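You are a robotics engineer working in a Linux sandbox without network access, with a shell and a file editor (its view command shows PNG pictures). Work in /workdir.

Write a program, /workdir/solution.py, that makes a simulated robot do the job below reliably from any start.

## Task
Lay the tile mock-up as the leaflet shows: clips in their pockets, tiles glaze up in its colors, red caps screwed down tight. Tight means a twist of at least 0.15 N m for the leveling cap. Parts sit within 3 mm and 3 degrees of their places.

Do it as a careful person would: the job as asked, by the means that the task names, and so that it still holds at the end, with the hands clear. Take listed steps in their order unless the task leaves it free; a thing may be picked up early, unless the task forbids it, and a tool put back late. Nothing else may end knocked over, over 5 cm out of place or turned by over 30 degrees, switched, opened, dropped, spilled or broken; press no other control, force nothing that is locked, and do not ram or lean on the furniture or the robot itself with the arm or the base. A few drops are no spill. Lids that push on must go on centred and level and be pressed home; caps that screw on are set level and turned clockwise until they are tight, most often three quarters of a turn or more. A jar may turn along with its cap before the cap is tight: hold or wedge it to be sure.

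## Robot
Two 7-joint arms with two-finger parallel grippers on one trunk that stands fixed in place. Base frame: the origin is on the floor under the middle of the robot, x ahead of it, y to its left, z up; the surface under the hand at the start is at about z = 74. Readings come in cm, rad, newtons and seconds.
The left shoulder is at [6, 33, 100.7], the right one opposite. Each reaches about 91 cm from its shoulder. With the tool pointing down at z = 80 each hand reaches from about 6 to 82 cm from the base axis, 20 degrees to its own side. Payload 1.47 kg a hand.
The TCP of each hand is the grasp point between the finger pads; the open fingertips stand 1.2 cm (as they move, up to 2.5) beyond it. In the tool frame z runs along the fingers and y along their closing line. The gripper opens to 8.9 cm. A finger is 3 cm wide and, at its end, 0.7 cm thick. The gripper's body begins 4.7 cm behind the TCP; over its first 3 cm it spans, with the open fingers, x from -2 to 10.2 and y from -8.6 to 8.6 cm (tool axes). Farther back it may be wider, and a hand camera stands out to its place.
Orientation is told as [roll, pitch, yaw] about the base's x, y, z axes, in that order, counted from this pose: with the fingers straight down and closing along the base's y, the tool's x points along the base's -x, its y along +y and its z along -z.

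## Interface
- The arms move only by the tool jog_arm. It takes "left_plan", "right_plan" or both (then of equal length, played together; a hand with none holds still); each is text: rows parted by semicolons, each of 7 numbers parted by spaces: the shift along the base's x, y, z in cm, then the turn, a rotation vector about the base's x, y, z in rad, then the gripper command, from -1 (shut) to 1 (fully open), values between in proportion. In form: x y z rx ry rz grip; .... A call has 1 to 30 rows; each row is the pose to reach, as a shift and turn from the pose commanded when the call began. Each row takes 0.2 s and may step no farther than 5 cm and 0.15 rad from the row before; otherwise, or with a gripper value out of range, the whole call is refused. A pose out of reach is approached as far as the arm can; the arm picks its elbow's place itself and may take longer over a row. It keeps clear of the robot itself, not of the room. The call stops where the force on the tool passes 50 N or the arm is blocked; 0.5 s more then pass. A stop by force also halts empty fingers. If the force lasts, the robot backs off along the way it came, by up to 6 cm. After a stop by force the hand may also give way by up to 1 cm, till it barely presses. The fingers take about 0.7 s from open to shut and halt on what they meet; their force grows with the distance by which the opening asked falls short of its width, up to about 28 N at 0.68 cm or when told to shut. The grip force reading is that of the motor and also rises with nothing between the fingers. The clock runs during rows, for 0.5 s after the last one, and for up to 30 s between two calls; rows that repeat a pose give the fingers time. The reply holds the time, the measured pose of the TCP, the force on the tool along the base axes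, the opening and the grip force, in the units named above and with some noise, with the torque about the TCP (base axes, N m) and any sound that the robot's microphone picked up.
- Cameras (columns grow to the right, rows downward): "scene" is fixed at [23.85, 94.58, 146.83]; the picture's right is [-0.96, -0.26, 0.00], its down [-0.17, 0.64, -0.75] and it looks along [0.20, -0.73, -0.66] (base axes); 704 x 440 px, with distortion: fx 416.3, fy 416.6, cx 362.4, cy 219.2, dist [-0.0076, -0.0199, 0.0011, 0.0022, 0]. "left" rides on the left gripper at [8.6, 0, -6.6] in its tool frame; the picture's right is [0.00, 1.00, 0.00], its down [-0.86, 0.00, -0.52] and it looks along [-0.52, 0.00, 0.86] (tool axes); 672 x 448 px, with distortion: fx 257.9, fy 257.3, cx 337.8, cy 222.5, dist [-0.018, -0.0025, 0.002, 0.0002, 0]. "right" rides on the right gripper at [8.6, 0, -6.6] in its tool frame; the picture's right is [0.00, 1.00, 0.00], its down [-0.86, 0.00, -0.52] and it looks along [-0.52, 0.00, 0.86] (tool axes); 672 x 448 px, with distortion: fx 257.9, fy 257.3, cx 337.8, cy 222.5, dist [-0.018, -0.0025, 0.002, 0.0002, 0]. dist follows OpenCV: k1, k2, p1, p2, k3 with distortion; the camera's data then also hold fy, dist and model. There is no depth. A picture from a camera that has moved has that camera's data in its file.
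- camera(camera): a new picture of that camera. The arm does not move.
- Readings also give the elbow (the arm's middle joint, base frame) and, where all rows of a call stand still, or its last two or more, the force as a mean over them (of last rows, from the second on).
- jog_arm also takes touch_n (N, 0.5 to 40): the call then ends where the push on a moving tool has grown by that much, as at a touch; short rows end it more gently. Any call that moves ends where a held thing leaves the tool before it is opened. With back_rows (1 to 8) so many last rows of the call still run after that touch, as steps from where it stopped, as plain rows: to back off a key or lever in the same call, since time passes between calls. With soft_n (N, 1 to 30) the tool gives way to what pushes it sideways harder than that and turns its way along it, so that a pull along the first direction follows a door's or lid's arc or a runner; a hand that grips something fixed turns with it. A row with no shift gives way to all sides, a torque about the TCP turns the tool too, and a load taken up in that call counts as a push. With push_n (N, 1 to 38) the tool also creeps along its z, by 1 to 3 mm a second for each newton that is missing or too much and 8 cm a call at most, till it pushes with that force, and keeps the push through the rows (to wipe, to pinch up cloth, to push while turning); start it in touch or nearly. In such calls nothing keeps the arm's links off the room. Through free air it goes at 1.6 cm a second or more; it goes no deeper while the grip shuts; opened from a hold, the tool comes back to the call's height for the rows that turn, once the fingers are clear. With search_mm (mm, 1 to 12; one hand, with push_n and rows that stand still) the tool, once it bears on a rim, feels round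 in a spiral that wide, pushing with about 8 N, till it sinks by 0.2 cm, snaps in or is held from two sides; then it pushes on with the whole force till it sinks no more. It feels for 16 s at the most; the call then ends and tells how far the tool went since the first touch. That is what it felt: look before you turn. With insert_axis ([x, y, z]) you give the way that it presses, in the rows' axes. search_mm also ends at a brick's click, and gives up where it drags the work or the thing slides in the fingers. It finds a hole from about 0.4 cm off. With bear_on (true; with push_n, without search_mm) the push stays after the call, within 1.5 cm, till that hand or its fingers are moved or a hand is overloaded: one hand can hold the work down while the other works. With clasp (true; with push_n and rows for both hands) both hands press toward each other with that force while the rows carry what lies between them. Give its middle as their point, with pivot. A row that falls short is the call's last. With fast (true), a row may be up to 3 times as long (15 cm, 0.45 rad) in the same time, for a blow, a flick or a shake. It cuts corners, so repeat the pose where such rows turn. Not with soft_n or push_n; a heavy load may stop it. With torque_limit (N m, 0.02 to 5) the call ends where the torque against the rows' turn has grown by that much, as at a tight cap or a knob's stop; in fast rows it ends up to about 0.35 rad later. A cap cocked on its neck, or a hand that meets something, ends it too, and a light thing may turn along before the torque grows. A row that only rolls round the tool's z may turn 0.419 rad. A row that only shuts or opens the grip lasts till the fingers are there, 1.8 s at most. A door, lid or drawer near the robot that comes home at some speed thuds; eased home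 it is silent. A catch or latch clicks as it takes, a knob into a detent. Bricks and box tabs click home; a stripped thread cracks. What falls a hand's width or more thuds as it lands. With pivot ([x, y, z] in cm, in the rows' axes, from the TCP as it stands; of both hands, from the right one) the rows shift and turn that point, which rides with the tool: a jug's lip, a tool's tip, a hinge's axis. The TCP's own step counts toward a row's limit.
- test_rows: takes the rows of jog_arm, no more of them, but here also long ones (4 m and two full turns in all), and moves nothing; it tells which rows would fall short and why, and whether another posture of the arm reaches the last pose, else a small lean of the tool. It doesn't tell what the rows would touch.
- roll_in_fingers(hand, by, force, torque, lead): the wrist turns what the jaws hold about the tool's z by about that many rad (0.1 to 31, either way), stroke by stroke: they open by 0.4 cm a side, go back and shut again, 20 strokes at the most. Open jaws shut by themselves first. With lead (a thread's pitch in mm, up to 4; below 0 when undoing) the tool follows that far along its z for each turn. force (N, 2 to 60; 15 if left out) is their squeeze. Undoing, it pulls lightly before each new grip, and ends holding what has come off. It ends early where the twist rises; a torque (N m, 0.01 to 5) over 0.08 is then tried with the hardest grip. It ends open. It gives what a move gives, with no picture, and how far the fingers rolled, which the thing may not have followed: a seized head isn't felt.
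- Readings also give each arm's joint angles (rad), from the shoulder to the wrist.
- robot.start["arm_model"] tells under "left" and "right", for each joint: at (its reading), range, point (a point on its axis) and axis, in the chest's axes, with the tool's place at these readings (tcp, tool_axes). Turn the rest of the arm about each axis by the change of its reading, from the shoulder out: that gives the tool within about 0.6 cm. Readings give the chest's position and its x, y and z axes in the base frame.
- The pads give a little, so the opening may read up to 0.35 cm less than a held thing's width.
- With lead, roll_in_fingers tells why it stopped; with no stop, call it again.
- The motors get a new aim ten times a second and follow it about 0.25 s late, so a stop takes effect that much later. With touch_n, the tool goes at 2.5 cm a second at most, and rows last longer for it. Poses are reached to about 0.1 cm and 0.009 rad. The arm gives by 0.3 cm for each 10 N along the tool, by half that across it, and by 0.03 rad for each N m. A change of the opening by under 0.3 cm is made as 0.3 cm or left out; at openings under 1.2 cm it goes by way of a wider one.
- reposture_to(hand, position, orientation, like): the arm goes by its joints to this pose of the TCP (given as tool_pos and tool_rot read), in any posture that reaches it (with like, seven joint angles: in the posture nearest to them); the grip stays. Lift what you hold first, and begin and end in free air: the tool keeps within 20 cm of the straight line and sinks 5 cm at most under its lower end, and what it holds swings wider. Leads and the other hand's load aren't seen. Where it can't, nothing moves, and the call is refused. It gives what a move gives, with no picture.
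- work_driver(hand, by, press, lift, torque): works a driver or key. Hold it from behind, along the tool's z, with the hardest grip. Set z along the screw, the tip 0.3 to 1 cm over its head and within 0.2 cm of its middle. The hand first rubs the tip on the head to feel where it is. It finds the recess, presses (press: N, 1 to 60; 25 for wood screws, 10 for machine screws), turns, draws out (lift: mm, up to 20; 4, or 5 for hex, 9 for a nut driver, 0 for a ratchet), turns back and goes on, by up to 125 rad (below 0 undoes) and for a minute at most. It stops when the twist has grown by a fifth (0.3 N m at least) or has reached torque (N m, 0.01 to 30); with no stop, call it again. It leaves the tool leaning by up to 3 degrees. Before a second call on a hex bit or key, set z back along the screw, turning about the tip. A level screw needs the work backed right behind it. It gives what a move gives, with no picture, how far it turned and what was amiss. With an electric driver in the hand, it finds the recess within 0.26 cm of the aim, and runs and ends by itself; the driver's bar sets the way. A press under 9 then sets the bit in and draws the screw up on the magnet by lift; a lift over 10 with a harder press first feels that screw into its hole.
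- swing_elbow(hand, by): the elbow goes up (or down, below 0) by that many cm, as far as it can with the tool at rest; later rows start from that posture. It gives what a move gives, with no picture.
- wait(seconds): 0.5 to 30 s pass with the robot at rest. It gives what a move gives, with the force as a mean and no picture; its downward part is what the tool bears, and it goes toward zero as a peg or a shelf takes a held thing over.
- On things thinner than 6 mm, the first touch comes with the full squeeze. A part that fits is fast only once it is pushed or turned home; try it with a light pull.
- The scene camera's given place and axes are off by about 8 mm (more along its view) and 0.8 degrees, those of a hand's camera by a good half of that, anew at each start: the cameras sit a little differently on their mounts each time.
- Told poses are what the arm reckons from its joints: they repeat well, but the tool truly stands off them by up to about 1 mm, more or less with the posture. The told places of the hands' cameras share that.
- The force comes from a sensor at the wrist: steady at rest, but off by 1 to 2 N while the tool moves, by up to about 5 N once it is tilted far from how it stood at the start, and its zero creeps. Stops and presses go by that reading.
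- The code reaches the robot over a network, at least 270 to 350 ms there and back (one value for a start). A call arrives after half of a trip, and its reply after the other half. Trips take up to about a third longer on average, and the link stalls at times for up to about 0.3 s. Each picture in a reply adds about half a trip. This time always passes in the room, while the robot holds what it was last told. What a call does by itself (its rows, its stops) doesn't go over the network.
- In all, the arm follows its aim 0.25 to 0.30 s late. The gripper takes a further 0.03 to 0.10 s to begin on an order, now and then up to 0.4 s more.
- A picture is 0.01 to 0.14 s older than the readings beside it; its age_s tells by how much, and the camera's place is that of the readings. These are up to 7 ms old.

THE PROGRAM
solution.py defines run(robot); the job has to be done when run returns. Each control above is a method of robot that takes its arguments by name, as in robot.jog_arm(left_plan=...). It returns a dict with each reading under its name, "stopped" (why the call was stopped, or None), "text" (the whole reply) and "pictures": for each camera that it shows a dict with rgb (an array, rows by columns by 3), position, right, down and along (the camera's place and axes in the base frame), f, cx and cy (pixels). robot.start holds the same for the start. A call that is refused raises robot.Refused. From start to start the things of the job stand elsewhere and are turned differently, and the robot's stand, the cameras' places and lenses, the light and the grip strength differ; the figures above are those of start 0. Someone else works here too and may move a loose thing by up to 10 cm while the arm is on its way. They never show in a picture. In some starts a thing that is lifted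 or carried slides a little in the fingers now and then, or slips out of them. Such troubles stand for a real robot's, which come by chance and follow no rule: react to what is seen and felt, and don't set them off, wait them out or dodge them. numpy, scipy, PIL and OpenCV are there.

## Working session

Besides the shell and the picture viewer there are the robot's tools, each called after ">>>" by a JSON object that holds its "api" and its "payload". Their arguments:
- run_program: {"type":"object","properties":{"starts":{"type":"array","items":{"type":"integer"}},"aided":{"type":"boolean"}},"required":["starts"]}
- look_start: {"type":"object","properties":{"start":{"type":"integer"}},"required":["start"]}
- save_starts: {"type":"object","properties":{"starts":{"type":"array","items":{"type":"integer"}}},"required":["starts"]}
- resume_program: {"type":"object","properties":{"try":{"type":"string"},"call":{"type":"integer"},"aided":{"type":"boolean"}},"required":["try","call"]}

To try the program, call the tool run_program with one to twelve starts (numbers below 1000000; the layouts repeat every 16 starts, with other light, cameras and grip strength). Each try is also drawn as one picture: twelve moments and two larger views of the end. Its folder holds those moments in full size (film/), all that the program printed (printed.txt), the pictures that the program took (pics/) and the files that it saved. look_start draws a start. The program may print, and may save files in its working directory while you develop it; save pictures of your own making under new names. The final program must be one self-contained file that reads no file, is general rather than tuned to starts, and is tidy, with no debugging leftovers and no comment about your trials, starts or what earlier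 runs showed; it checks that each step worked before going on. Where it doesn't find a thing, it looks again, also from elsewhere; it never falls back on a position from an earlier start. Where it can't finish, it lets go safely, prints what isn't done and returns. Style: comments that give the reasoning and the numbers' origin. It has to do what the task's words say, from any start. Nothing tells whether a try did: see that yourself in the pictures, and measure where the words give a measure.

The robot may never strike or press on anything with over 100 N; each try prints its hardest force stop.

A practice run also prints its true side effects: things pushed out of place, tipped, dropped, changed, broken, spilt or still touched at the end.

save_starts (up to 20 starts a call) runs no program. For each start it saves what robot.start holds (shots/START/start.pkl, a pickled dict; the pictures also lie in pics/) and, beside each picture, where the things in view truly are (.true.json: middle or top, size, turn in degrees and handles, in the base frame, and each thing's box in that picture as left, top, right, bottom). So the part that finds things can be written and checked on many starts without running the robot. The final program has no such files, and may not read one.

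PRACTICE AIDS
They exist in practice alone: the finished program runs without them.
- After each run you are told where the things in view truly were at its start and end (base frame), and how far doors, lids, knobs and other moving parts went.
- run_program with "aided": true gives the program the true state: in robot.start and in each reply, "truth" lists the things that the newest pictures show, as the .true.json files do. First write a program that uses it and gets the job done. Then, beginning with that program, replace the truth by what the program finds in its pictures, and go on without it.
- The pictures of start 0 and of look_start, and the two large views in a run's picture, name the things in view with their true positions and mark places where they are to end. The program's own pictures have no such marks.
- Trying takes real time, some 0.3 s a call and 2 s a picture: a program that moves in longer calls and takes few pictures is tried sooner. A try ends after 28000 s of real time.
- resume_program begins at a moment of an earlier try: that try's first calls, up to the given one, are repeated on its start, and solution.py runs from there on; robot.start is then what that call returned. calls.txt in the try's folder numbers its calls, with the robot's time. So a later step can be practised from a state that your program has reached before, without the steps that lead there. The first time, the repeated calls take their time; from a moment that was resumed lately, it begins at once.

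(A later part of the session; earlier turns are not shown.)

```bash
cd /workdir && cat src/b_vision.py
```

```text
# --------------------------------------------------------------------------------------
# Pictures
# --------------------------------------------------------------------------------------

# Mixes of red, green and blue in which a thing is brighter than what lies round it.
CONTRAST = {"grey": (0.33, 0.34, 0.33), "white": (0, 0.2, 0.8), "clip": (0, 0.2, 0.8),
            "teal": (-1, 0.5, 0.5), "orange": (1, -1, 0), "yellow": (0.3, 0.7, -1),
            "cap": (0.7, -1.4, 0.4), "bore": (1, 0, 0), "board": (-1.4, 0, 1.6)}


def sample(image, pixels):
    """The image's values at an array of pixel places; 0 outside it."""
    shape = pixels.shape[:-1]
    grid = np.float32(pixels).reshape(shape[0], -1, 2)
    return cv2.remap(image, grid, None, cv2.INTER_LINEAR).reshape(shape + image.shape[2:])


def fill_hull(mask, pixels, value=1):
    hull = cv2.convexHull(np.int32(np.round(pixels * 8)))
    cv2.fillConvexPoly(mask, hull, value, shift=3)


def grown(mask, pixels):
    kernel = cv2.getStructuringElement(cv2.MORPH_ELLIPSE, (2 * pixels + 1, 2 * pixels + 1))
    return cv2.dilate(mask, kernel)


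class Camera:
    """What has been learnt about one camera in this start."""

    def __init__(self):
        self.mount = np.zeros(6)    # how it sits off its told pose, as for Pose.nudged
        self.calibrated = False
        self.wood = None            # the table's tint in its pictures


class View:
    """One picture and the camera's model. tool and opening belong to a hand's camera."""

    def __init__(self, picture, camera, tool=None, opening=None):
        self.camera, self.tool, self.opening = camera, tool, opening
        axes = np.array([picture[name] for name in ("right", "down", "along")], float)
        self.told = Pose(picture["position"], axes.T)
        self.pose = self.told.nudged(camera.mount)
        self.focal = np.array([picture["f"], picture.get("fy", picture["f"])])
        self.centre = np.array([picture["cx"], picture["cy"]])
        self.dist = np.array(picture.get("dist", np.zeros(5)), float)
        self.rgb = cv2.GaussianBlur(np.float32(picture["rgb"]), (0, 0), 0.6)
        self.channels = {}

    def project(self, points):
        local = self.pose.local(points)
        # The lens's polynomial folds back far outside the picture, so rays are held in.
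        flat = local[..., :2] / np.maximum(local[..., 2:], 1e-3)
        flat /= np.maximum(1, norm(flat) / 2.4)[..., None]
        x, y = flat[..., 0], flat[..., 1]
        k1, k2, p1, p2, k3 = self.dist
        r2 = x * x + y * y
        radial = 1 + r2 * (k1 + r2 * (k2 + r2 * k3))
        bent = np.stack([x * radial + 2 * p1 * x * y + p2 * (r2 + 2 * x * x),
                         y * radial + 2 * p2 * x * y + p1 * (r2 + 2 * y * y)], -1)
        return bent * self.focal + self.centre

    def channel(self, name):
        if name not in self.channels:
            self.channels[name] = self.rgb @ np.float32(CONTRAST[name])
        return self.channels[name]

    def clear(self, pieces=()):
        """1 where neither the fingers nor the given convex pieces are in the picture."""
        mask = np.zeros(self.rgb.shape[:2], np.uint8)
        if self.tool is not None:
            for piece in finger_pieces(self.opening):
                fill_hull(mask, self.project(self.tool(piece)))
            # A mount that is still unknown, some 0.6 cm off, moves the fingers by 18 px.
            mask = grown(mask, 1 if self.camera.calibrated else 18)
        for piece in pieces:
            if self.pose.local(piece)[:, 2].max() > 0:
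                fill_hull(mask, self.project(piece))
        mask[[0, -1]] = mask[:, [0, -1]] = 1
        return np.float32(1 - grown(mask, 1))


class Plan:
    """A view laid flat onto the level plane at height z: rows run along y, columns along x."""

    def __init__(self, view, low, high, z, step, pieces=()):
        self.view, self.low, self.z, self.step = view, np.array(low, float), z, step
        x, y = np.meshgrid(*(np.arange(a, b, step) for a, b in zip(low, high)))
        self.points = np.dstack([x, y, np.full_like(x, z)])
        pixels = view.project(self.points)
        self.rgb = sample(view.rgb, pixels)
        self.seen = np.float32(sample(view.clear(pieces), pixels) > 0.99)

    def cells(self, points):
        """Where points off the plane appear on it, in columns and rows."""
        eye = self.view.pose.t
        scale = (eye[2] - self.z) / np.maximum(eye[2] - points[:, 2:], 0.5)
        return ((eye + (points - eye) * scale)[:, :2] - self.low) / self.step


def tint(rgb):
    """Log ratios red to green and blue to green, which hardly change with the light's level."""
    log = np.log(rgb + 4)
    return log[..., [0, 2]] - log[..., 1:2]


# --------------------------------------------------------------------------------------
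# Fitting a known shape to the edges in a picture
# --------------------------------------------------------------------------------------

# Points on a thing's edges, the edges' directions, and the ways to their brighter side.
Edges = namedtuple("Edges", "points along bright channel")
# share: the part of the edge points in view that the picture bears out; spread: the
# standard error of each of the pose's six numbers.
Fit = namedtuple("Fit", "pose share count spread")


def straight_edge(start, end, bright, channel, spacing=0.5):
    start, end = np.array(start, float), np.array(end, float)
    count = max(2, round(norm(end - start) / spacing))
    points = start + np.outer((np.arange(count) + 0.5) / count, end - start)
    return Edges(points, np.tile((end - start) / norm(end - start), (count, 1)),
                 np.tile(np.array(bright, float), (count, 1)), np.full(count, channel, "U8"))


def rectangle_edges(half_x, half_y, z, channel, spacing=0.5, hole=False):
    """The four sides, each with its outward direction. The rounded corners are left out."""
    for outward in np.array([(1, 0, 0), (0, 1, 0), (-1, 0, 0), (0, -1, 0)], float):
        middle = outward * (half_x, half_y, 0) + z * UP
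        half = np.cross(UP, outward) * (half_x - 0.25, half_y - 0.25, 0)
        bright = outward if hole else -outward
        yield straight_edge(middle - half, middle + half, bright, channel, spacing), outward


def round_edge(radius, z, channel, hole=False):
    points = circle(radius, z, 40)
    outward = points * (1, 1, 0) / radius
    return Edges(points, np.cross(UP, outward), outward if hole else -outward,
                 np.full(len(points), channel, "U8"))


def joined(edges):
    return Edges(*map(np.concatenate, zip(*edges)))


def some(edges, keep):
    return Edges(*(field[keep] for field in edges))


def placed(edges, pose):
    return Edges(pose(edges.points), edges.along @ pose.R.T, edges.bright @ pose.R.T,
                 edges.channel)


def behind(points, eye, piece, margin=0.12):
    """Which points lie within a convex piece's outline, as seen from the eye."""
    def flat(p):
        return np.float32((p - eye)[:, :2] / np.maximum(eye[2] - p[:, 2:], 0.5))
    corners = cv2.convexHull(flat(piece))[:, 0]
    sides = np.roll(corners, -1, 0) - corners
    inward = sides[:, ::-1] * (-1, 1) / (norm(sides)[:, None] + 1e-9)
    return ((flat(points)[:, None] - corners) * inward).sum(2).min(1) > -margin / eye[2]


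def part_edges(kind, eye):
    """The edges of a part that show clearly from the eye; all in the part's frame."""
    if kind == "clip":
        # The stem takes on the colour of what it stands on, so only the plate is used.
        # The plate's own sides may look white or dark, which matters from nearby.
        plate = joined(side for side, outward in rectangle_edges(*PLATE_HALF, PLATE_HEIGHT, kind, 0.2)
                       if norm(eye) > 28 or (eye - side.points[0]) @ outward < 0.15 * eye[2])
        return some(plate, ~behind(plate.points, eye, SHAPES[kind][1]))
    if kind == "cap":
        foot, top = round_edge(CAP_FLANGE, 0, kind), round_edge(CAP_BODY, CAP_HEIGHT, kind)
        near = ((foot.points - eye) * foot.bright).sum(1) > 0
        foot.points[~near, 2] = CAP_RIM
        return joined([some(foot, ~behind(foot.points, eye, SHAPES[kind][1])),
                       some(top, ~behind(top.points, eye, circle(CAP_FLANGE, 0))),
                       round_edge(CAP_BORE, CAP_HEIGHT, "bore", hole=True)])
    sides = []
    for side, outward in rectangle_edges(TILE_HALF_LENGTH[kind] - GLAZE_INSET,
                                         TILE_HALF_WIDTH - GLAZE_INSET, TILE_HEIGHT, kind, 0.3):
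        # Where a side faces the eye, colour ends with the glaze, but white with the light.
        if kind != "white" and (eye - side.points[0]) @ outward > 0:
            side.points[:, 2] -= GLAZE_DEPTH
        sides.append(side)
    return joined(sides)


def board_edges(eye):
    """The ribs, pockets, label and outline as seen from the eye; all in the board's frame."""
    edges = []
    for (start, end), side in product(RIBS, (-1, 1)):
        across = side * np.cross(UP, np.r_[np.subtract(end, start), 0])
        across /= norm(across)
        rib = straight_edge((*start, 0), (*end, 0), across, "grey", 0.8)
        # A rib's outline is its foot, or its ridge where that covers the foot.
        ridge = (rib.points - eye) @ across * RIB_HEIGHT / (eye[2] - RIB_HEIGHT) > RIB_HALF
        rib.points[ridge, 2] = RIB_HEIGHT
        rib.points[~ridge] += RIB_HALF * across
        gaps = np.abs(rib.points[:, None, :2] - POCKETS).max(2).min(1) < 2.1
        edges.append(some(rib, ~gaps))
    for x, y in POCKETS:
        for side, _ in rectangle_edges(*POCKET_HALF, 0, "grey", 0.4, hole=True):
            edges.append(placed(some(side, abs(side.points[:, 1]) > 0.6), Pose((x, y, 0))))
    label = Pose((0, (LABEL_FRONT + LABEL_BACK) / 2, 0))
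    for side, _ in rectangle_edges(LABEL_X, (LABEL_BACK - LABEL_FRONT) / 2, 0, "grey"):
        edges.append(placed(side, label))
    outline = Pose((0, (BOARD_FRONT + BOARD_BACK) / 2, 0))
    for side, outward in rectangle_edges(BOARD_X, (BOARD_BACK - BOARD_FRONT) / 2, 0, "board", 1):
        side = placed(side, outline)
        if (eye - side.points[0]) @ outward < 0:
            edges.append(side)
    return joined(edges)


def trace(view, edges, clear, reach):
    """Looks across each expected edge point, reach px to either side, for the real edge.

    Returns the places found, the directions looked along, which points are in view and at
    which of them an edge was found.
    """
    pixels = view.project(edges.points)
    along = view.project(edges.points + 0.02 * edges.along) - pixels
    along /= norm(along)[:, None] + 1e-9
    across = along[:, ::-1] * (-1, 1)
    bright = view.project(edges.points + 0.02 * edges.bright) - pixels
    across *= np.sign((bright * across).sum(1))[:, None]
    offsets = np.arange(-reach - 1, reach + 1.01, 0.25)
    line = pixels[:, None] + across[:, None] * offsets[:, None]
    free = sample(clear, line) > 0.99
    middle = len(offsets) // 2
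    in_view = free[:, middle - 4:middle + 5].all(1)
    profile = np.zeros(free.shape, np.float32)
    for name in np.unique(edges.channel):
        rows = edges.channel == name
        profile[rows] = sum(sample(view.channel(name), line[rows] + k * along[rows, None])
                            for k in (-1, 0, 1)) / 3
    slope = (profile[:, 4:] - profile[:, :-4]) * (free[:, 4:] & free[:, :-4])
    offsets = offsets[2:-2]
    peak = (slope * np.exp(-0.5 * (offsets / reach) ** 2))[:, 1:-1].argmax(1) + 1
    rows = np.arange(len(peak))
    for _ in range(2):      # the weighting shifts a peak a little, so climb to the true one
        peak = np.clip(peak + np.argmax([slope[rows, peak + k] for k in (-1, 0, 1)], 0) - 1,
                       1, len(offsets) - 2)
    before, top, after = (slope[rows, peak + k] for k in (-1, 0, 1))
    fine = np.clip(0.5 * (before - after) / np.minimum(before - 2 * top + after, -1e-6), -1, 1)
    # 4 grey levels a pixel is well over the grain and the wood's own figure.
    found = in_view & (top > 4) & (top >= np.maximum(before, after))
    return pixels + across * (offsets[peak] + 0.25 * fine)[:, None], across, in_view, found


def solve(misfit, x, spread, scale):
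    """Robust least squares of a misfit in pixels, with x held near 0 by a prior spread.

    Entries with a spread of 0 stay as they are. Returns x and its standard errors.
    """
    x, free = np.array(x, float), np.flatnonzero(spread)
    prior = np.diag(np.asarray(spread, float)[free] ** -2.0)
    first = misfit(x)
    jacobian = np.stack([(misfit(x + 1e-4 * step) - first) / 1e-4
                         for step in np.eye(len(x))[free]], 1)
    for _ in range(4):
        residual = misfit(x)
        # Neighbouring points share their errors, so each counts as good to 1 px only.
        weighted = jacobian.T / (1 + (residual / scale) ** 2) ** 2
        covariance = np.linalg.inv(weighted @ jacobian + prior)
        x[free] -= covariance @ (weighted @ residual + prior @ x[free])
    errors = np.zeros(len(x))
    errors[free] = np.sqrt(np.diag(covariance))
    return x, errors


def fit_edges(view, guess, edges_from, spread, clear, reaches=(6, 3, 2)):
    """Moves a pose, within a prior spread in its own axes, till its edges match the view."""
    x = np.zeros(6)
    for reach in reaches:
        pose = guess.nudged(x)
        edges = edges_from(pose.local(view.pose.t))
        pixels, across, in_view, found = trace(view, placed(edges, pose), clear, reach)
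        if found.sum() < 8:
            return Fit(guess, 0.0, 0, np.ones(6))
        points, pixels, across = edges.points[found], pixels[found], across[found]

        def misfit(step):
            return ((view.project(guess.nudged(step)(points)) - pixels) * across).sum(1)

        x, errors = solve(misfit, x, spread, max(0.8, reach / 2))
    count = int((abs(misfit(x)) < 1.0).sum())
    return Fit(guess.nudged(x), count / in_view.sum(), count, errors)


LYING = (0.5, 0.5, 0, 0, 0, 0.2)    # prior spread of a part that lies flat at a known height


def fit_part(view, part, spread=LYING, others=(), reaches=(6, 3, 2)):
    spread = np.array(spread, float)
    if part.kind == "cap":
        spread[5] = 0               # it is round
    return fit_edges(view, part.pose, lambda eye: part_edges(part.kind, eye), spread,
                     view.clear(others), reaches)


def fit_board(view, guess, spread, laid=(), others=(), reaches=(6, 3, 2)):
    """laid are the parts that sit on the board, with their poses in its frame."""
    def edges_from(eye):
        edges = joined([board_edges(eye)] + [
            placed(part_edges(part.kind, part.pose.local(eye)), part.pose)
            for part in laid if part.kind in TILE_HALF_LENGTH])
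        for piece in (piece for part in laid for piece in part.pieces()):
            lower = edges.points[:, 2] < piece[:, 2].max() - 0.3
            edges = some(edges, ~(lower & behind(edges.points, eye, piece)))
        return edges

    return fit_edges(view, guess, edges_from, spread, view.clear(others), reaches)
< truncated lines 317-339 >
...:
            view.pose = view.told.shifted(slip).nudged(x[:6])
            parts.append(((view.project(board.nudged(x[6:12])(points)) - pixels) * across).sum(1))
        return np.concatenate(parts)

    spread = np.r_[0.5, 0.5, 1, [0.01] * 3, 2, 2, height_spread, 0, 0, 0.05,
                   [0.04] * 3 * len(traced)]
    x = np.zeros(len(spread))
    for scale in (30, 5, 1):
        x, _ = solve(misfit, x, spread, scale)
    # Had the board been moved between the views, no mount would suit them all.
    agreed = np.median(abs(misfit(x))) < 0.45 and abs(x[12:]).max() < 0.15
    if agreed:
        camera.mount, camera.calibrated = x[:6], True
    for view in views:
        view.pose = view.told.nudged(camera.mount)
    return board.nudged(x[6:12]) if agreed else None


# --------------------------------------------------------------------------------------
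# Searching a picture for the board, the leaflet and the parts
# --------------------------------------------------------------------------------------

WORKSPACE = ((12.0, -72.0), (102.0, 82.0))      # what the arms can get at, and some more


def correlate(image, kernel):
    return cv2.filter2D(image, -1, kernel, borderType=cv2.BORDER_CONSTANT)


def search_board(view, floor, laid=(), others=()):
    """Matches a drawing of the board, in every turn, to the view. Returns (score, pose)."""
    step, size = 0.4, 113
    plan = Plan(view, *WORKSPACE, floor, step, others)

    def lines(grey, seen):
        log = np.log(grey + 10) * seen
        near, far = (cv2.GaussianBlur(log, (0, 0), s) / (cv2.GaussianBlur(seen, (0, 0), s) + 1e-3)
                     for s in (1, 4))
        return np.clip(near - far, -0.3, 0.3) * seen

    def cells(points):
        return np.asarray(points)[:, :2] * 4 / step + 2 * size - 0.5

    # Drawn four times as fine, in the things' rough grey levels.
    drawing = np.full((4 * size, 4 * size), 150, np.float32)
    inside = np.zeros_like(drawing)
    fill_hull(inside, cells(list(product((-BOARD_X, BOARD_X), (BOARD_FRONT, BOARD_BACK)))))
    fill_hull(drawing, cells(list(product((-LABEL_X, LABEL_X), (LABEL_FRONT, LABEL_BACK)))), 185)
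    for ends in RIBS:
        fill_hull(drawing, cells(np.vstack([box(0.2, 0.2, 0, 0) + (*end, 0) for end in ends])), 50)
    for pocket in POCKETS:
        fill_hull(drawing, cells(box(*POCKET_HALF, 0, 0) + (*pocket, 0)), 45)
    greys = {"clip": 190, "white": 210, "teal": 90, "orange": 120, "yellow": 140, "cap": 70}
    for part in laid:
        fill_hull(drawing, cells(part.pieces()[0]), greys[part.kind])
    drawing, inside = (cv2.resize(image, (size, size), interpolation=cv2.INTER_AREA)
                       for image in (drawing, inside))
    pattern = lines(drawing, inside)
    picture = lines(plan.rgb.mean(2), plan.seen)
    best = (0.0, None)
    for degrees in range(0, 360, 3):
        matrix = cv2.getRotationMatrix2D((size // 2, size // 2), -degrees, 1)
        kernel, area = (cv2.warpAffine(image, matrix, (size, size)) for image in (pattern, inside))
        # A normalised correlation that counts unseen parts of the board against a match.
        energy = np.maximum(correlate(picture ** 2, area), 0.1 * (kernel ** 2).sum())
        score = correlate(picture, kernel) / np.sqrt(energy * (kernel ** 2).sum())
        cell = np.unravel_index(score.argmax(), score.shape)
        if score[cell] > best[0]:
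            best = (float(score[cell]), Pose.level(*plan.points[cell], math.radians(degrees)))
    return best


def leaflet_pattern():
    """Points on the sheet, in the leaflet's frame, and how light the print is there."""
    print_ = np.ones((298, 421), np.float32)        # mm, from the sheet's lower left corner
    step = np.array([(46, 246), (119, 231), (103, 186), (31, 201)])
    for index in range(7):
        fill_hull(print_, step + (134 * (index % 3), -87.5 * (index // 3)), 0.65 if index else 0.4)
    fill_hull(print_, np.array([(173, 87), (265, 69), (246, 12), (153, 31)]), 0.4)
    print_[10:80, 299:388] = 0.4                    # the view from above
    print_[274:292, 14:203] = 0.6                   # the title
    across, up = (a.ravel() for a in np.meshgrid(np.arange(6, 420, 17), np.arange(5, 297, 17)))
    points = SHEET(np.c_[np.zeros(len(up)), SHEET_WIDTH / 2 - across / 10, up / 10])
    return points, cv2.GaussianBlur(print_, (0, 0), 4)[up, across]


def search_leaflet(views, table, near=None):
    """Matches the leaflet's print to the views. Returns (score, pose).

    Without a pose to look near, it is sought all over the table, facing the robot.
    """
    points, shades = leaflet_pattern()
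    images = [(view, cv2.GaussianBlur(np.log(view.channel("white") + 10), (0, 0), 1.5),
               view.clear()) for view in views]

    def scores(places):
        cos, sin = np.cos(places[:, 2:]), np.sin(places[:, 2:])
        x, y, z = points.T
        world = np.dstack([places[:, :1] + cos * x - sin * y, places[:, 1:2] + sin * x + cos * y,
                           table + z + 0 * cos])
        total = np.zeros(len(places))
        for view, image, clear in images:
            pixels = view.project(world)
            seen = sample(clear, pixels) > 0.99
            count = seen.sum(1, keepdims=True) + 1e-6
            a, b = ((v - (v * seen).sum(1, keepdims=True) / count) * seen
                    for v in (sample(image, pixels), shades))
            match = (a * b).sum(1) / np.sqrt((a * a).sum(1) * (b * b).sum(1) + 1e-6)
            total += match * np.sqrt(count[:, 0] / len(points))
        return total / len(images)

    if near is None:
        grid = product(np.arange(50, 100, 1.5), np.arange(-30, 45, 1.5), np.arange(-0.5, 0.6, 0.1))
        places = np.array(list(grid))
        places = places[np.argsort(np.concatenate(
            [scores(chunk) for chunk in np.array_split(places, 20)]))[-8:]]
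    else:
        places = np.array([[*near.t[:2], near.yaw]])
    moves = np.array(list(product((-1, 0, 1), repeat=3))) * (1, 1, 0.06)
    for size in (1, 0.6, 0.4, 0.25, 0.15, 0.1):
        trials = places[:, None] + size * moves
        score = scores(trials.reshape(-1, 3)).reshape(len(places), -1)
        places = trials[np.arange(len(places)), score.argmax(1)]
    x, y, yaw = places[score.max(1).argmax()]
    return float(score.max()), Pose.level(x, y, table, yaw)


def leaflet_pieces(pose):
    """The sheet in strips (the lens bends its long edges), with the stand behind it."""
    strips = []
    for y, z in product(np.arange(-3, 3) * SHEET_WIDTH / 6, np.arange(4) * SHEET_HEIGHT / 4):
        front = SHEET(box(0.3, SHEET_WIDTH / 12 + 0.3, z - 0.4, z + SHEET_HEIGHT / 4 + 0.3)
                      + (0, y + SHEET_WIDTH / 12, 0))
        strips.append(pose(np.r_[front, front * (1, 1, 0) + (3, 0, 0)]))
    return strips


def wood_tint(view, board):
    """The table's tint, from a band round the board, where most of what shows is table."""
    plan = Plan(view, board.t[:2] - (14, 40), board.t[:2] + (14, 40), board.t[2] - BOARD_FLOOR, 0.5)
    beside = (np.abs(board.local(plan.points)[..., :2]) > (BOARD_X + 2, 15)).any(2)
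    return np.median(tint(plan.rgb[beside & (plan.seen > 0)]), 0)


def colour_maps(plan, board):
    """For each kind of part, and for the table, how much each cell has its colour (0 to 1).

    The tints are taken against the table's, which cancels the camera's and the light's
    cast. Each ramp lies in the gap between two of the things' tints.
    """
    red, blue = np.moveaxis(tint(plan.rgb) - plan.view.camera.wood, -1, 0)
    light = np.log(plan.rgb[..., 1] + 4)
    seen = plan.seen > 0
    wood = seen & (abs(blue - red) < 0.1) & (abs(red) < 0.1)
    level = np.median(light[wood]) if wood.sum() > 50 else 5.0
    lit = ramp(plan.rgb.max(2), 25, 45)     # tints of near black are only grain
    white = ramp(blue - red, 0.07, 0.17) * ramp(red, -0.45, -0.3) * ramp(light - level, -0.6, -0.3)
    # The board has the same tint as a white part; there only the lightness tells.
    local = board.local(plan.points)
    on_board = (abs(local[..., 0]) < BOARD_X + 1) & (abs(local[..., 1] + 0.6) < 14.1)
    if (on_board & seen).sum() > 50:
        grey = on_board & seen & (white > 0.5)
        floor = np.percentile(light[grey], 40) if grey.any() else level
        white[on_board] *= ramp(light[on_board] - floor, 0.1, 0.22)
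    maps = {"teal": ramp(red, -0.25, -0.42),
            "yellow": ramp(blue + red, -0.2, -0.4) * ramp(abs(red), 0.3, 0.2),
            "orange": ramp(red, 0.17, 0.28) * ramp(red, 0.78, 0.62),
            "cap": ramp(red, 0.55, 0.72), "white": white, "clip": white}
    maps["table"] = 1 - np.max(list(maps.values()), 0)
    return {kind: np.float32(value * lit * plan.seen) for kind, value in maps.items()}


class Search(Plan):
    """The search of one view for parts that rest at a height. hidden: pieces to leave out."""

    def __init__(self, view, board, height, hidden):
        eye = view.pose.t
        # Flatter than about 25 degrees, a look tells little.
        radius = min(70, 2.1 * (eye[2] - height))
        super().__init__(view, np.maximum(WORKSPACE[0], eye[:2] - radius),
                         np.minimum(WORKSPACE[1], eye[:2] + radius), height + 0.5, 0.2, hidden)
        self.height, self.hidden = height, hidden
        self.maps = colour_maps(self, board)

    def masks(self, part, corner=(0, 0), shape=None):
        """The cells that must have a part's colour, and those round it that must not."""
        masks = []
        for piece in part.pieces():
            masks.append(np.zeros(shape or self.seen.shape, np.uint8))
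            glazed = part.kind in TILE_HALF_LENGTH
            fill_hull(masks[-1], self.cells(piece[1::2] if glazed else piece) - corner)
        whole = np.max(masks, 0)
        inside = masks[0] * (1 - masks[1]) if part.kind == "clip" else whole
        return inside, grown(whole, 4) - grown(whole, 1)

    def share(self, name, mask):
        """How much of the mask's cells in view have a colour; 0 if few are in view."""
        return float((self.maps[name] * mask).sum() / max((self.seen * mask).sum(), 20))

    def is_gone(self, part):
        """Whether the bare table shows where the part was."""
        inside, _ = self.masks(part)
        return (norm(part.pose.t - self.view.pose.t) < 55 and self.share("table", inside) > 0.6
                and (self.seen * inside).sum() > 0.5 * inside.sum())

    def match(self, kind, place):
        """The best match of a part's outline near a place. Returns (score, pose)."""
        colour = self.maps[kind]
        if kind in TILE_HALF_LENGTH:
            colour = np.maximum(colour, self.maps["white"])     # glare whitens a glaze
        extent = {"clip": 3.0, "cap": 5.0}.get(kind) or TILE_HALF_LENGTH[kind] + 1.5
        half, margin = round(extent / self.step) + 3, round(0.7 * extent / self.step)
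        column, row = np.round((place - self.low) / self.step).astype(int)
        place = np.r_[self.low + self.step * np.array([column, row]), self.height]
        size = 2 * (half + margin) + 1
        images = [np.pad(image, half + margin)[row:row + size, column:column + size]
                  for image in (colour, self.seen)]
        best = (0.0, None)
        for yaw in np.radians(np.arange(0, 180, {"cap": 180, "clip": 9}.get(kind, 4))):
            inside, outside = self.masks(Part(kind, Pose.level(*place, yaw)),
                                         (column - half, row - half), (2 * half + 1,) * 2)
            sums = [cv2.matchTemplate(image, np.float32(mask), cv2.TM_CCORR)
                    for mask in (inside, outside) for image in images]
            # 70 % of the part and half of its surroundings must be in view to count in full.
            score = (sums[0] / np.maximum(sums[1], 0.7 * inside.sum())
                     - sums[2] / np.maximum(sums[3], 1)) * ramp(sums[3] / outside.sum(), 0, 0.5)
            j, i = np.unravel_index(score.argmax(), score.shape)
            if score[j, i] > best[0]:
                shift = self.step * np.array([i - margin, j - margin, 0])
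                best = (float(score[j, i]), Pose.level(*(place + shift), yaw))
        return best

    def has_colour(self, part):
        inside, outside = self.masks(part)
        if part.kind not in ("white", "clip"):
            return self.share(part.kind, inside) > 0.12
        # The floor and the stand have the tint of white, but don't stand out as lighter.
        light = [np.median(self.rgb[..., 2][mask * self.seen > 0]) if (mask * self.seen).any()
                 else 0 for mask in (inside, outside)]
        return light[0] > 1.12 * light[1] and all(
            self.share(other, inside) < 0.1 for other in ("teal", "orange", "yellow"))

    def refined(self, part):
        """The part fitted to the picture's edges, or None if they don't bear it out."""
        # A clip's plate is nearly square; only its edges tell which way the stem runs.
        turns = (0, math.pi / 2) if part.kind == "clip" else (0,)
        fit = max((fit_part(self.view, Part(part.kind, part.pose * Pose.level(0, 0, 0, yaw)),
                            others=self.hidden, reaches=(5, 3, 2)) for yaw in turns),
                  key=lambda fit: fit.share)
        fitted = Part(part.kind, fit.pose, part.score * fit.share,
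                      norm(fit.pose.t - self.view.pose.t))
        if fit.share > 0.55 and norm(fit.pose.t - part.pose.t) < 1 and self.has_colour(fitted):
            return fitted
        return None

    def parts(self):
        found = []
        for kind in STOCK:
            least, most = {"clip": (3, 45), "cap": (6, 120)}.get(kind) or (
                1.5 * TILE_HALF_LENGTH[kind], 50 * TILE_HALF_LENGTH[kind])
            width = 9 if kind == "white" else 3     # clips and streaks are too thin for tiles
            blobs = cv2.morphologyEx(np.uint8(self.maps[kind] > 0.5), cv2.MORPH_OPEN,
                                     np.ones((width, width)))
            _, _, stats, centres = cv2.connectedComponentsWithStats(blobs)
            for area, centre in zip(stats[1:, 4] * self.step ** 2, centres[1:]):
                if least < area < most:
                    score, pose = self.match(kind, self.low + centre * self.step)
                    part = score > 0.45 and self.refined(Part(kind, pose, score))
                    if part and part.score > 0.45 and part.distance < 70:
                        found.append(part)
        # Two parts can't lie in one place; a spot of glare on a tile may pass for a clip.
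        found.sort(key=lambda part: -part.score - 0.3 * (part.kind != "clip"))
        kept = []
        for part in found:
            if not any(overlap(part, other) for other in kept):
                kept.append(part)
        return kept


def overlap(a, b):
    """Whether two parts' footprints share more than a sliver."""
    outlines = [cv2.convexHull(np.float32(part.pieces()[0][:, :2])) for part in (a, b)]
    return cv2.intersectConvexConvex(*outlines)[0] > 2.0
```

```bash
cd /workdir && cat src/c_motion.py src/d_setup.py
```

```text
# --------------------------------------------------------------------------------------
# Moving the arms
# --------------------------------------------------------------------------------------

DOWN = np.diag([-1.0, 1.0, -1.0])   # the tool's axes at roll = pitch = yaw = 0
FULL_OPENING = 8.9
# From the arm's model: the last joint lies 24.7 cm behind the TCP and 7.6 cm off the
# wrist's centre, which the stretched arm holds 64.9 cm from the shoulder.
HAND_LENGTH, WRIST_OFFSET, ARM_SPAN = 24.7, 7.6, 63.3
MOST_TWIST = 2.45                   # the last joint ends at 3.05; the rest is the elbow's play
CARRY = 6.0                         # clears a cap on the board, which stands 5.1 cm high


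# A way to hold a part: its pose in the tool's frame, its width between the fingers, and how
# much worse that is than the best way.
Hold = namedtuple("Hold", "kind pose width cost")


class Setback(Exception):
    """A step didn't work; the caller looks again and tries anew."""


def tool_pose(position, yaw, lean=0.0):
    """The tool pointing down, then leant about its closing line so that its camera rises."""
    return Pose(position, turn(yaw * UP) @ turn((0, lean, 0)) @ DOWN)


def lean_of(tool):
    return math.asin(np.clip(tool.R[2, 0], -1, 1))


class Obstacle:
    """A box on a pose, or with a radius an upright cylinder."""

    def __init__(self, pose, half_x, half_y, height, radius=0.0):
        self.pose, self.radius = pose * Pose((0, 0, height / 2)), radius
        self.half = np.array([half_x, half_y, height / 2])

    def distance(self, points):
        outside = np.maximum(np.abs(self.pose.local(points)) - self.half, 0)
        return np.hypot(np.maximum(norm(outside[..., :2]) - self.radius, 0), outside[..., 2])


def part_obstacles(part):
    if part.kind == "clip":
        return [Obstacle(part.pose, *PLATE_HALF, PLATE_HEIGHT),
                Obstacle(part.pose, *STEM_HALF, CLIP_HEIGHT)]
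    if part.kind == "cap":
        return [Obstacle(part.pose, 0, 0, 0.5, CAP_FLANGE),
                Obstacle(part.pose, 0, 0, CAP_HEIGHT, CAP_BODY)]
    return [Obstacle(part.pose, TILE_HALF_LENGTH[part.kind], TILE_HALF_WIDTH, TILE_HEIGHT)]


def leaflet_obstacle(pose):
    """A block behind the sheet, thick enough to take in the stand."""
    return Obstacle(pose * SHEET * Pose((9, 0, -1)), 9, SHEET_WIDTH / 2, SHEET_HEIGHT + 1)


def clearance(spheres, obstacles):
    """The least gap between spheres (rows of x, y, z, radius) and obstacles."""
    return min((float((obstacle.distance(spheres[..., :3]) - spheres[..., 3]).min())
                for obstacle in obstacles), default=math.inf)


def finger_spheres(tool, opening):
    """Points round the fingers' square ends, and spheres up their length."""
    tip = finger_length(opening)
    spheres = np.array([(x * (1.5 - radius), side * (opening / 2 + out), tip - back, radius)
                        for back, out, radius in ((0, 0, 0), (0, 0.75, 0), (0.9, 0.4, 0.4),
                                                  (1.7, 0.5, 0.5), (2.5, 0.6, 0.6), (3.4, 0.7, 0.7))
                        for x in (-1, -0.5, 0, 0.5, 1) for side in (-1, 1)])
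    return carried(tool, spheres)


def part_spheres(kind):
    """Points all over a part's surface, about 1.3 cm apart at the most."""
    points = []
    for piece in SHAPES[kind]:
        low, high = piece.min(0), piece.max(0)
        grid = product(*(np.linspace(a, b, 2 + int((b - a) / 1.3)) for a, b in zip(low, high)))
        points += list(piece if kind == "cap" else grid)
    return np.c_[points, np.zeros(len(points))]


def carried(pose, spheres):
    return np.c_[pose(spheres[:, :3]), spheres[:, 3]]


class Arm:
    def __init__(self, robot, side):
        self.robot, self.side = robot, side
        self.sign = 1 if side == "left" else -1
        chest = Pose(robot.start["chest position"], np.array(robot.start["chest axes"], float).T)
        self.shoulder = chest(robot.start["arm_model"][side]["point"][1])
        self.camera = Camera()
        self.read(robot.start)
        self.aim = self.pose            # the commanded pose, from which rows are counted
        self.asked_opening = self.opening
        self.load = None                # the Hold on what the fingers carry

    def read(self, reply):
        self.reply = reply
        angles = Rotation.from_euler("xyz", reply[self.side + "_tool_rot"])
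        self.pose = Pose(reply[self.side + "_tool_pos"], angles.as_matrix() @ DOWN)
        self.opening = reply[self.side + "_width"]
        self.force = np.array(reply[self.side + "_force"])
        return reply

    def view(self, reply=None):
        reply = reply or self.robot.camera(camera=self.side)
        return View(reply["pictures"][self.side], self.camera, self.pose, self.opening)

    # ---- what the arm can do ----

    def bearing(self, position):
        return math.atan2(position[1] - self.shoulder[1], position[0] - self.shoulder[0])

    def twist(self, tool):
        """The tool's yaw from where its camera faces away from the shoulder.

        That is the middle of the last joint's range.
        """
        return wrap(tool.yaw - self.bearing(tool.t) - math.pi)

    def twisted(self, position, twist, lean=0.0):
        return tool_pose(position, self.bearing(position) + math.pi + twist, lean)

    def wrist(self, tool):
        """The last joint and the wrist's centre, with the arm in one plane with the tool."""
        joint = tool((0, 0, -HAND_LENGTH))
        outward = (joint - self.shoulder) @ tool.R * (1, 1, 0)
        return joint, joint - WRIST_OFFSET * tool.R @ outward / norm(outward)

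    def spare_reach(self, tool):
        """How many cm the arm has to spare at a pose; below 0 where it can't take it."""
        joint, centre = self.wrist(tool)
        x, y, _ = (joint - centre) @ tool.R
        span = norm(centre - self.shoulder)
        # Nearer than 17 cm the arm is folded up.
        if max(abs(math.atan2(y, x)), abs(self.twist(tool))) > MOST_TWIST or span < 17:
            return -math.inf
        return ARM_SPAN - span

    def spheres(self, tool, opening):
        """The hand above the fingers, its camera, the wrist and the forearm as spheres."""
        tip, half = finger_length(opening), opening / 2
        hand = np.array([(0, half + 1.4, tip - 5.6, 1.8), (0, -half - 1.4, tip - 5.6, 1.8),
                         (0, half + 1.5, -7.5, 2.7), (0, -half - 1.5, -7.5, 2.7),
                         (8.6, 0, -6.9, 2.5), (6, 0, -10.5, 2.5), (-4.5, 0, -13, 3.0),
                         (0, 0, -10, 5.2), (0, 0, -15, 5.2), (0, 0, -20, 5.2)])
        joint, centre = self.wrist(tool)
        back = (self.shoulder - centre) / norm(self.shoulder - centre)
        arm = np.array([joint, centre, centre + 9 * back, centre + 18 * back])
        return np.r_[carried(tool, hand), np.c_[arm, [6.5] * 4]]

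    # ---- moves ----

    def play(self, poses, openings, **options):
        """Runs rows through the poses. Returns the reply."""
        rows = []
        for pose, opening in zip(poses, openings):
            grip = np.clip(2 * opening / FULL_OPENING - 1, -1, 1)
            row = (*(pose.t - self.aim.t), *turn_vector(pose.R @ self.aim.R.T), grip)
            rows.append(" ".join(f"{value:.4f}" for value in row))
        reply = self.read(self.robot.jog_arm(**{self.side + "_plan": ";".join(rows)}, **options))
        self.asked_opening = openings[-1]
        # Where a call ends early or falls short, the robot counts on from where it is.
        arrived = not reply["stopped"] and self.is_at(poses[-1]) and "push_n" not in options
        self.aim = poses[-1] if arrived else self.pose
        return reply

    def is_at(self, pose):
        """Within about twice what the joints' steps leave over."""
        return (norm(pose.t - self.pose.t) < 0.25
                and norm(turn_vector(pose.R @ self.pose.R.T)) < 0.018)

    def line(self, goal, step):
        """Poses from the aim to the goal, each a row's length apart at the most."""
        shift, rotation = goal.t - self.aim.t, turn_vector(goal.R @ self.aim.R.T)
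        count = max(1, math.ceil(norm(shift) / step), math.ceil(norm(rotation) / 0.14))
        return [Pose(self.aim.t + shift * k, turn(rotation * k) @ self.aim.R)
                for k in np.arange(1, count + 1) / count]

    def follow(self, poses, opening=None):
        """Moves through free air."""
        opening = self.asked_opening if opening is None else opening
        # 20 rows keep a call's turn under half a turn, where a rotation vector wraps.
        for first in range(0, len(poses), 20):
            rows = poses[first:first + 20]
            if norm(rows[0].t - self.aim.t) > 4.9 or norm(
                    turn_vector(rows[0].R @ self.aim.R.T)) > 0.148:
                rows = self.line(rows[0], 4)[:10] + rows[1:]
            stopped = self.play(rows, [opening] * len(rows))["stopped"]
            self.check_load()
            if stopped:
                raise Setback(f"{self.side} arm stopped: {self.reply['stopped']}")
        if not self.is_at(poses[-1]):
            rows = self.line(poses[-1], 3)[:20]
            self.play(rows, [opening] * len(rows))
            if not self.is_at(poses[-1]):
                raise Setback(f"{self.side} arm falls short of {poses[-1].t.round(1)}")

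    def move(self, goal, opening=None, step=3.0):
        self.follow(self.line(goal, step), opening)

    def feel(self, goal, step=0.5, expected=0.0):
        """Moves slowly toward the goal. Returns whether it was stopped by a touch.

        The force reading is off by up to 2 N on the move, so a touch is 5 N, and counts only
        if it comes twice at one place or within the expected distance of the goal.
        """
        stop = None
        for _ in range(5):
            rows = self.line(goal, max(step, norm(goal.t - self.aim.t) / 29))[:30]
            stopped = self.play(rows, [self.asked_opening] * len(rows), touch_n=5)["stopped"]
            self.check_load()
            if not stopped:
                return False
            if norm(self.pose.t - goal.t) < expected or (
                    stop is not None and norm(self.pose.t - stop) < 0.15):
                break
            stop = self.pose.t
        return True

    def check_load(self):
        """The pads give by up to 0.35 cm, but empty fingers shut all the way."""
        if self.load is not None and self.opening < max(0.15, self.load.width - 0.6):
            raise Setback(f"the {self.load.kind} slipped out of the {self.side} hand")

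    def set_opening(self, opening):
        self.play([self.aim], [opening])

    def route(self, goal, obstacles, opening):
        """Rows to the goal that keep the hand, and what it holds, off the obstacles.

        The twist runs evenly, so the last joint stays in its range. Where the straight
        way is barred, the hand draws back toward the robot.
        """
        joint = self.sign * self.reply[self.side + "_joint angles"][6]
        start = np.r_[self.aim.t, joint + wrap(self.twist(self.aim) - joint), lean_of(self.aim)]
        end = np.r_[goal.t, self.twist(goal), lean_of(goal)]

        def gap(tool):
            spheres = [self.spheres(tool, opening), finger_spheres(tool, opening)]
            if self.load is not None:
                spheres.append(carried(tool * self.load.pose, part_spheres(self.load.kind)))
            return clearance(np.vstack(spheres), obstacles)

        least = min(1.5, gap(self.aim) - 0.2, gap(goal) - 0.2)
        for back in (None, 0, 5, 10, 15, 20, 28):
            stops = [start, end]
            if back is not None:
                x = min(start[0], end[0]) - back
                stops[1:1] = [np.r_[x, start[1:]], np.r_[x, end[1:]]]
            poses = []
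            for a, b in zip(stops, stops[1:]):
                swing = abs(b[3] - a[3] + self.bearing(b) - self.bearing(a))
                count = max(1, math.ceil(norm(b[:3] - a[:3]) / 4),
                            math.ceil(math.hypot(swing, b[4] - a[4]) / 0.14))
                while True:     # the bearing runs unevenly along a line near the shoulder
                    leg = [self.twisted(s[:3], *s[3:]) for s in np.linspace(a, b, count + 1)]
                    if all(norm(turn_vector(p.R @ q.R.T)) < 0.145 for p, q in zip(leg, leg[1:])):
                        break
                    count += 1
                poses += leg[1:]
            if min(map(gap, poses)) > least:
                return poses[:-1] + [goal]
        raise Setback(f"no clear way for the {self.side} arm")


# --------------------------------------------------------------------------------------
# Knowing where things are
# --------------------------------------------------------------------------------------

BOARD_SPREAD = (0.3, 0.3, 0.04, 0, 0, 0.01)     # the arm's own error is about 1 mm at the most


class Bench:
    """The two arms and what is known of the things on the table."""

    def __init__(self, robot):
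        self.robot = robot
        self.arms = [Arm(robot, side) for side in ("left", "right")]
        self.scene = Camera()
        self.board = self.leaflet = None
        self.loose = []             # parts on the table
        self.laid = []              # parts in their places, with poses in the board's frame
        self.table_top = []         # points that are known to lie on the table

    @property
    def table(self):
        return TABLE_GUESS if self.board is None else self.board.t[2] - BOARD_FLOOR

    def laid_parts(self):
        return [Part(part.kind, self.board * part.pose) for part in self.laid]

    def tall_obstacles(self):
        return [] if self.leaflet is None else [leaflet_obstacle(self.leaflet)]

    def board_obstacle(self):
        foot = self.board * Pose((0, (BOARD_FRONT + BOARD_BACK) / 2, -BOARD_FLOOR))
        return Obstacle(foot, BOARD_X, (BOARD_BACK - BOARD_FRONT) / 2, BOARD_FLOOR + RIB_HEIGHT)

    def low_obstacles(self, but=None):
        parts = [part for part in self.loose if part is not but] + self.laid_parts()
        return [obstacle for part in parts for obstacle in part_obstacles(part)]

    # ---- going places ----

    def park(self, arm):
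        """Beside its shoulder's line, high up, where the other hand never needs to be."""
        place = np.r_[arm.shoulder[:2] + (30, 9 * arm.sign), self.table + 24]
        if norm(arm.aim.t - place) > 1:
            self.rise(arm)
            goal = arm.twisted(place, np.clip(arm.twist(arm.aim), -1, 1))
            arm.follow(arm.route(goal, self.tall_obstacles(), arm.asked_opening))

    def rise(self, arm):
        goal = self.above(arm.aim, arm.opening, arm.load)
        if goal.t[2] > arm.aim.t[2] + 0.5:
            arm.move(goal)

    def above(self, tool, opening, load=None):
        """Straight over a pose, where fingers and load pass over all but the leaflet."""
        lowest = finger_spheres(tool, opening)[:, 2].min()
        if load is not None:
            lowest = min(lowest, (tool * load.pose)(SHAPES[load.kind][0])[:, 2].min())
        return tool.shifted(max(0.0, self.table + CARRY - lowest) * UP)

    def travel(self, arm, goal, opening=None):
        for other in self.arms:
            if other is not arm:
                self.park(other)
        self.rise(arm)
        widest = arm.opening if opening is None else max(arm.opening, opening)
        arm.follow(arm.route(goal, self.tall_obstacles(), widest), opening)

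    def can_hover(self, arm, tool, opening=FULL_OPENING, margin=1.0):
        return (arm.spare_reach(tool) > 0
                and clearance(arm.spheres(tool, opening), self.tall_obstacles()) > margin)

    def look_from(self, arm, position, twist, lean, opening=FULL_OPENING):
        """A view from there, or from nearer the shoulder if reach or the leaflet ask for it."""
        position = np.array(position, float)
        for _ in range(25):
            tool = arm.twisted(position, twist, lean)
            if self.can_hover(arm, tool, margin=3):
                self.travel(arm, tool, opening)
                return arm.view()
            position[:2] += 0.04 * (arm.shoulder - position)[:2]
        raise Setback(f"the {arm.side} hand finds no place to look from")

    def lookouts(self):
        """Poses to search the table from, as (arm, position, twist, lean), the best first.

        A lean of 0.55 turns the camera straight down.
        """
        for radius, bearing, height, twist, lean in (
                (45, 0.0, 28, 0.0, 0.65), (33, 0.0, 22, 0.0, 0.2), (45, -0.2, 26, 2.2, 0.0),
                (64, 0.0, 20, 0.0, 0.55), (50, 0.35, 22, -0.8, 0.45), (52, -0.55, 22, 0.8, 0.45),
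                (32, -0.8, 20, -1.2, 0.45), (66, -0.35, 18, -0.7, 0.55), (35, 0.5, 20, 1.0, 0.45)):
            for arm in self.arms:
                angle = arm.sign * bearing
                place = arm.shoulder[:2] + radius * np.array([math.cos(angle), math.sin(angle)])
                yield arm, np.r_[place, self.table + height], -arm.sign * twist, lean

    # ---- the board and the leaflet ----

    def spot_board(self, view):
        """Searches one view for the board, and takes its pose if the edges bear it out."""
        floor = self.table + BOARD_FLOOR
        _, pose = search_board(view, floor, self.laid)
        if pose is None:
            return False
        spread = (1, 1, 0.04, 0, 0, 0.03) if view.camera.calibrated else (1, 1, 1, 0.02, 0.02, 0.03)
        fit = fit_board(view, pose, spread, self.laid, reaches=(8, 4, 3, 2))
        # A false match, or the board turned about, bears out 15 % to 70 % of the edges.
        if fit.share < 0.75 or fit.count < 60:
            return False
        self.board = Pose.level(*fit.pose.t[:2], floor, fit.pose.yaw)
        return True

    def find_board(self, views=()):
        if any(map(self.spot_board, views)):
            return
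        if self.board is not None:
            for arm, twist in product(self.arms, (0.0, 1.5)):
                position = np.r_[self.board.t[:2], self.table + 24]
                if self.spot_board(self.look_from(arm, position, twist, 0.5)):
                    return
        if not any(self.spot_board(self.look_from(*lookout)) for lookout in self.lookouts()):
            raise Setback("the board isn't to be seen")

    def find_leaflet(self, views):
        """Takes the best match among the views; a true one scores 0.45 to 0.9."""
        score, pose = max((search_leaflet([view], self.table) for view in views),
                          key=lambda found: found[0])
        if score > 0.4:
            self.leaflet = pose
        return score > 0.4

    def calibrate_hand(self, arm):
        """Looks at the board from all round and feels its floor, to learn the camera's mount."""
        views = []
        way = 1 if arm.twist(arm.aim) < 0 else -1
        for twist, lean, height, shift in ((-1.9, 0.1, 17, (-4, 4)), (-0.9, 0.4, 14, (-7, 9)),
                                           (0.3, 0.3, 17, (-1, 2)), (1.3, 0.35, 13, (-6, 3))):
            position = np.r_[self.board.t[:2] + np.multiply(shift, (1, arm.sign)),
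                             self.table + height]
            views.append(self.look_from(arm, position, way * twist, lean))
        board = calibrate(views, self.board, 1.0)
        if board is None:
            self.find_board(views[::-1])
            return False
        self.board = board
        # The shut fingers are 3 by 1.4 cm and fit into any cell.
        spot = min((board((x, y, 0)) for row in ROWS for _, x, y in row if abs(x) < 10),
                   key=lambda point: norm(point - arm.shoulder))
        tool = min((tool_pose(spot + finger_length(0) * UP, board.yaw + k * math.pi)
                    for k in (0, 1)), key=lambda pose: abs(arm.twist(pose)))
        self.travel(arm, tool.shifted(CARRY * UP), 0.0)
        if fit_board(arm.view(), board, BOARD_SPREAD).share < 0.6:
            self.find_board()
            return False
        arm.move(tool.shifted(0.8 * UP))
        if not arm.feel(tool.shifted(-0.6 * UP), 0.1):
            raise Setback("the board's floor isn't where it was seen")
        floor = arm.pose.t[2] - finger_length(0)
        self.rise(arm)
        board = calibrate(views, Pose.level(*board.t[:2], floor, board.yaw), 0.02)
        if board is None:
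            return False
        self.board = board
        arm.camera.wood = np.median([wood_tint(view, board) for view in views], 0)
        return True

    def study_leaflet(self):
        """Looks at the whole sheet with a calibrated camera. Returns that view."""
        for arm, back in product(self.arms, (32, 26, 38)):
            middle = (self.leaflet or self.board * Pose((0, 0, 0))).t
            position = (min(middle[0] - back, 55), middle[1], self.table + 27)
            twist = -arm.bearing(position)
            view = self.look_from(arm, position, twist, 1.15)
            if self.find_leaflet([view]):
                return view
        raise Setback("the leaflet isn't to be seen")

    # ---- the loose parts ----

    def note(self, view, load=()):
        """Brings the loose parts up to date with a view. Returns those that it shows."""
        hidden = [piece for part in self.laid_parts() for piece in part.pieces()]
        search = Search(view, self.board, self.table, [*hidden, *leaflet_pieces(self.leaflet), *load])
        self.loose = [part for part in self.loose if not search.is_gone(part)]
        shown = search.parts()
        for part in self.loose:     # glare or a finger may hide a part from the search
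            if norm(part.pose.t - view.pose.t) < 30 and not any(overlap(part, new) for new in shown):
                shown += filter(None, [search.refined(part)])
        for part in shown:
            rivals = [old for old in self.loose if overlap(old, part)]
            # A fit is the surer the nearer it was seen; a part may also have been moved.
            if part.score > 0.8 and part.distance < 45 or all(
                    part.score - part.distance / 100 > old.score - old.distance / 100 - 0.1
                    for old in rivals):
                self.loose = [old for old in self.loose if old not in rivals] + [part]
            if part.score > 0.8:
                self.table_top += list(part.pieces()[0][:, :2])
        return [part for part in shown if part in self.loose]

    def missing(self, least_score=0.7):
        """The kinds of which fewer parts are known than the leaflet lists."""
        known = [part.kind for part in self.laid + self.loose if part.score > least_score]
        return [kind for kind, count in STOCK.items() if known.count(kind) < count]

    def survey(self, kinds=STOCK):
        """Searches the table from one lookout after another, till these kinds are all found."""
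        for lookout in self.lookouts():
            if not set(kinds) & set(self.missing()):
                return
            self.note(self.look_from(*lookout))

    def set_up(self):
        start = self.robot.start
        views = [arm.view(start) for arm in self.arms] + [View(start["pictures"]["scene"], self.scene)]
        self.find_leaflet(views)
        self.find_board(views)
        for arm in self.arms:
            if not any(self.calibrate_hand(arm) for _ in range(4)):
                raise Setback(f"the {arm.side} camera can't be calibrated")
        self.study_leaflet()
        self.table_top += list(self.board(box(BOARD_X, BOARD_BACK, 0, 0))[:, :2])
        self.survey()
```

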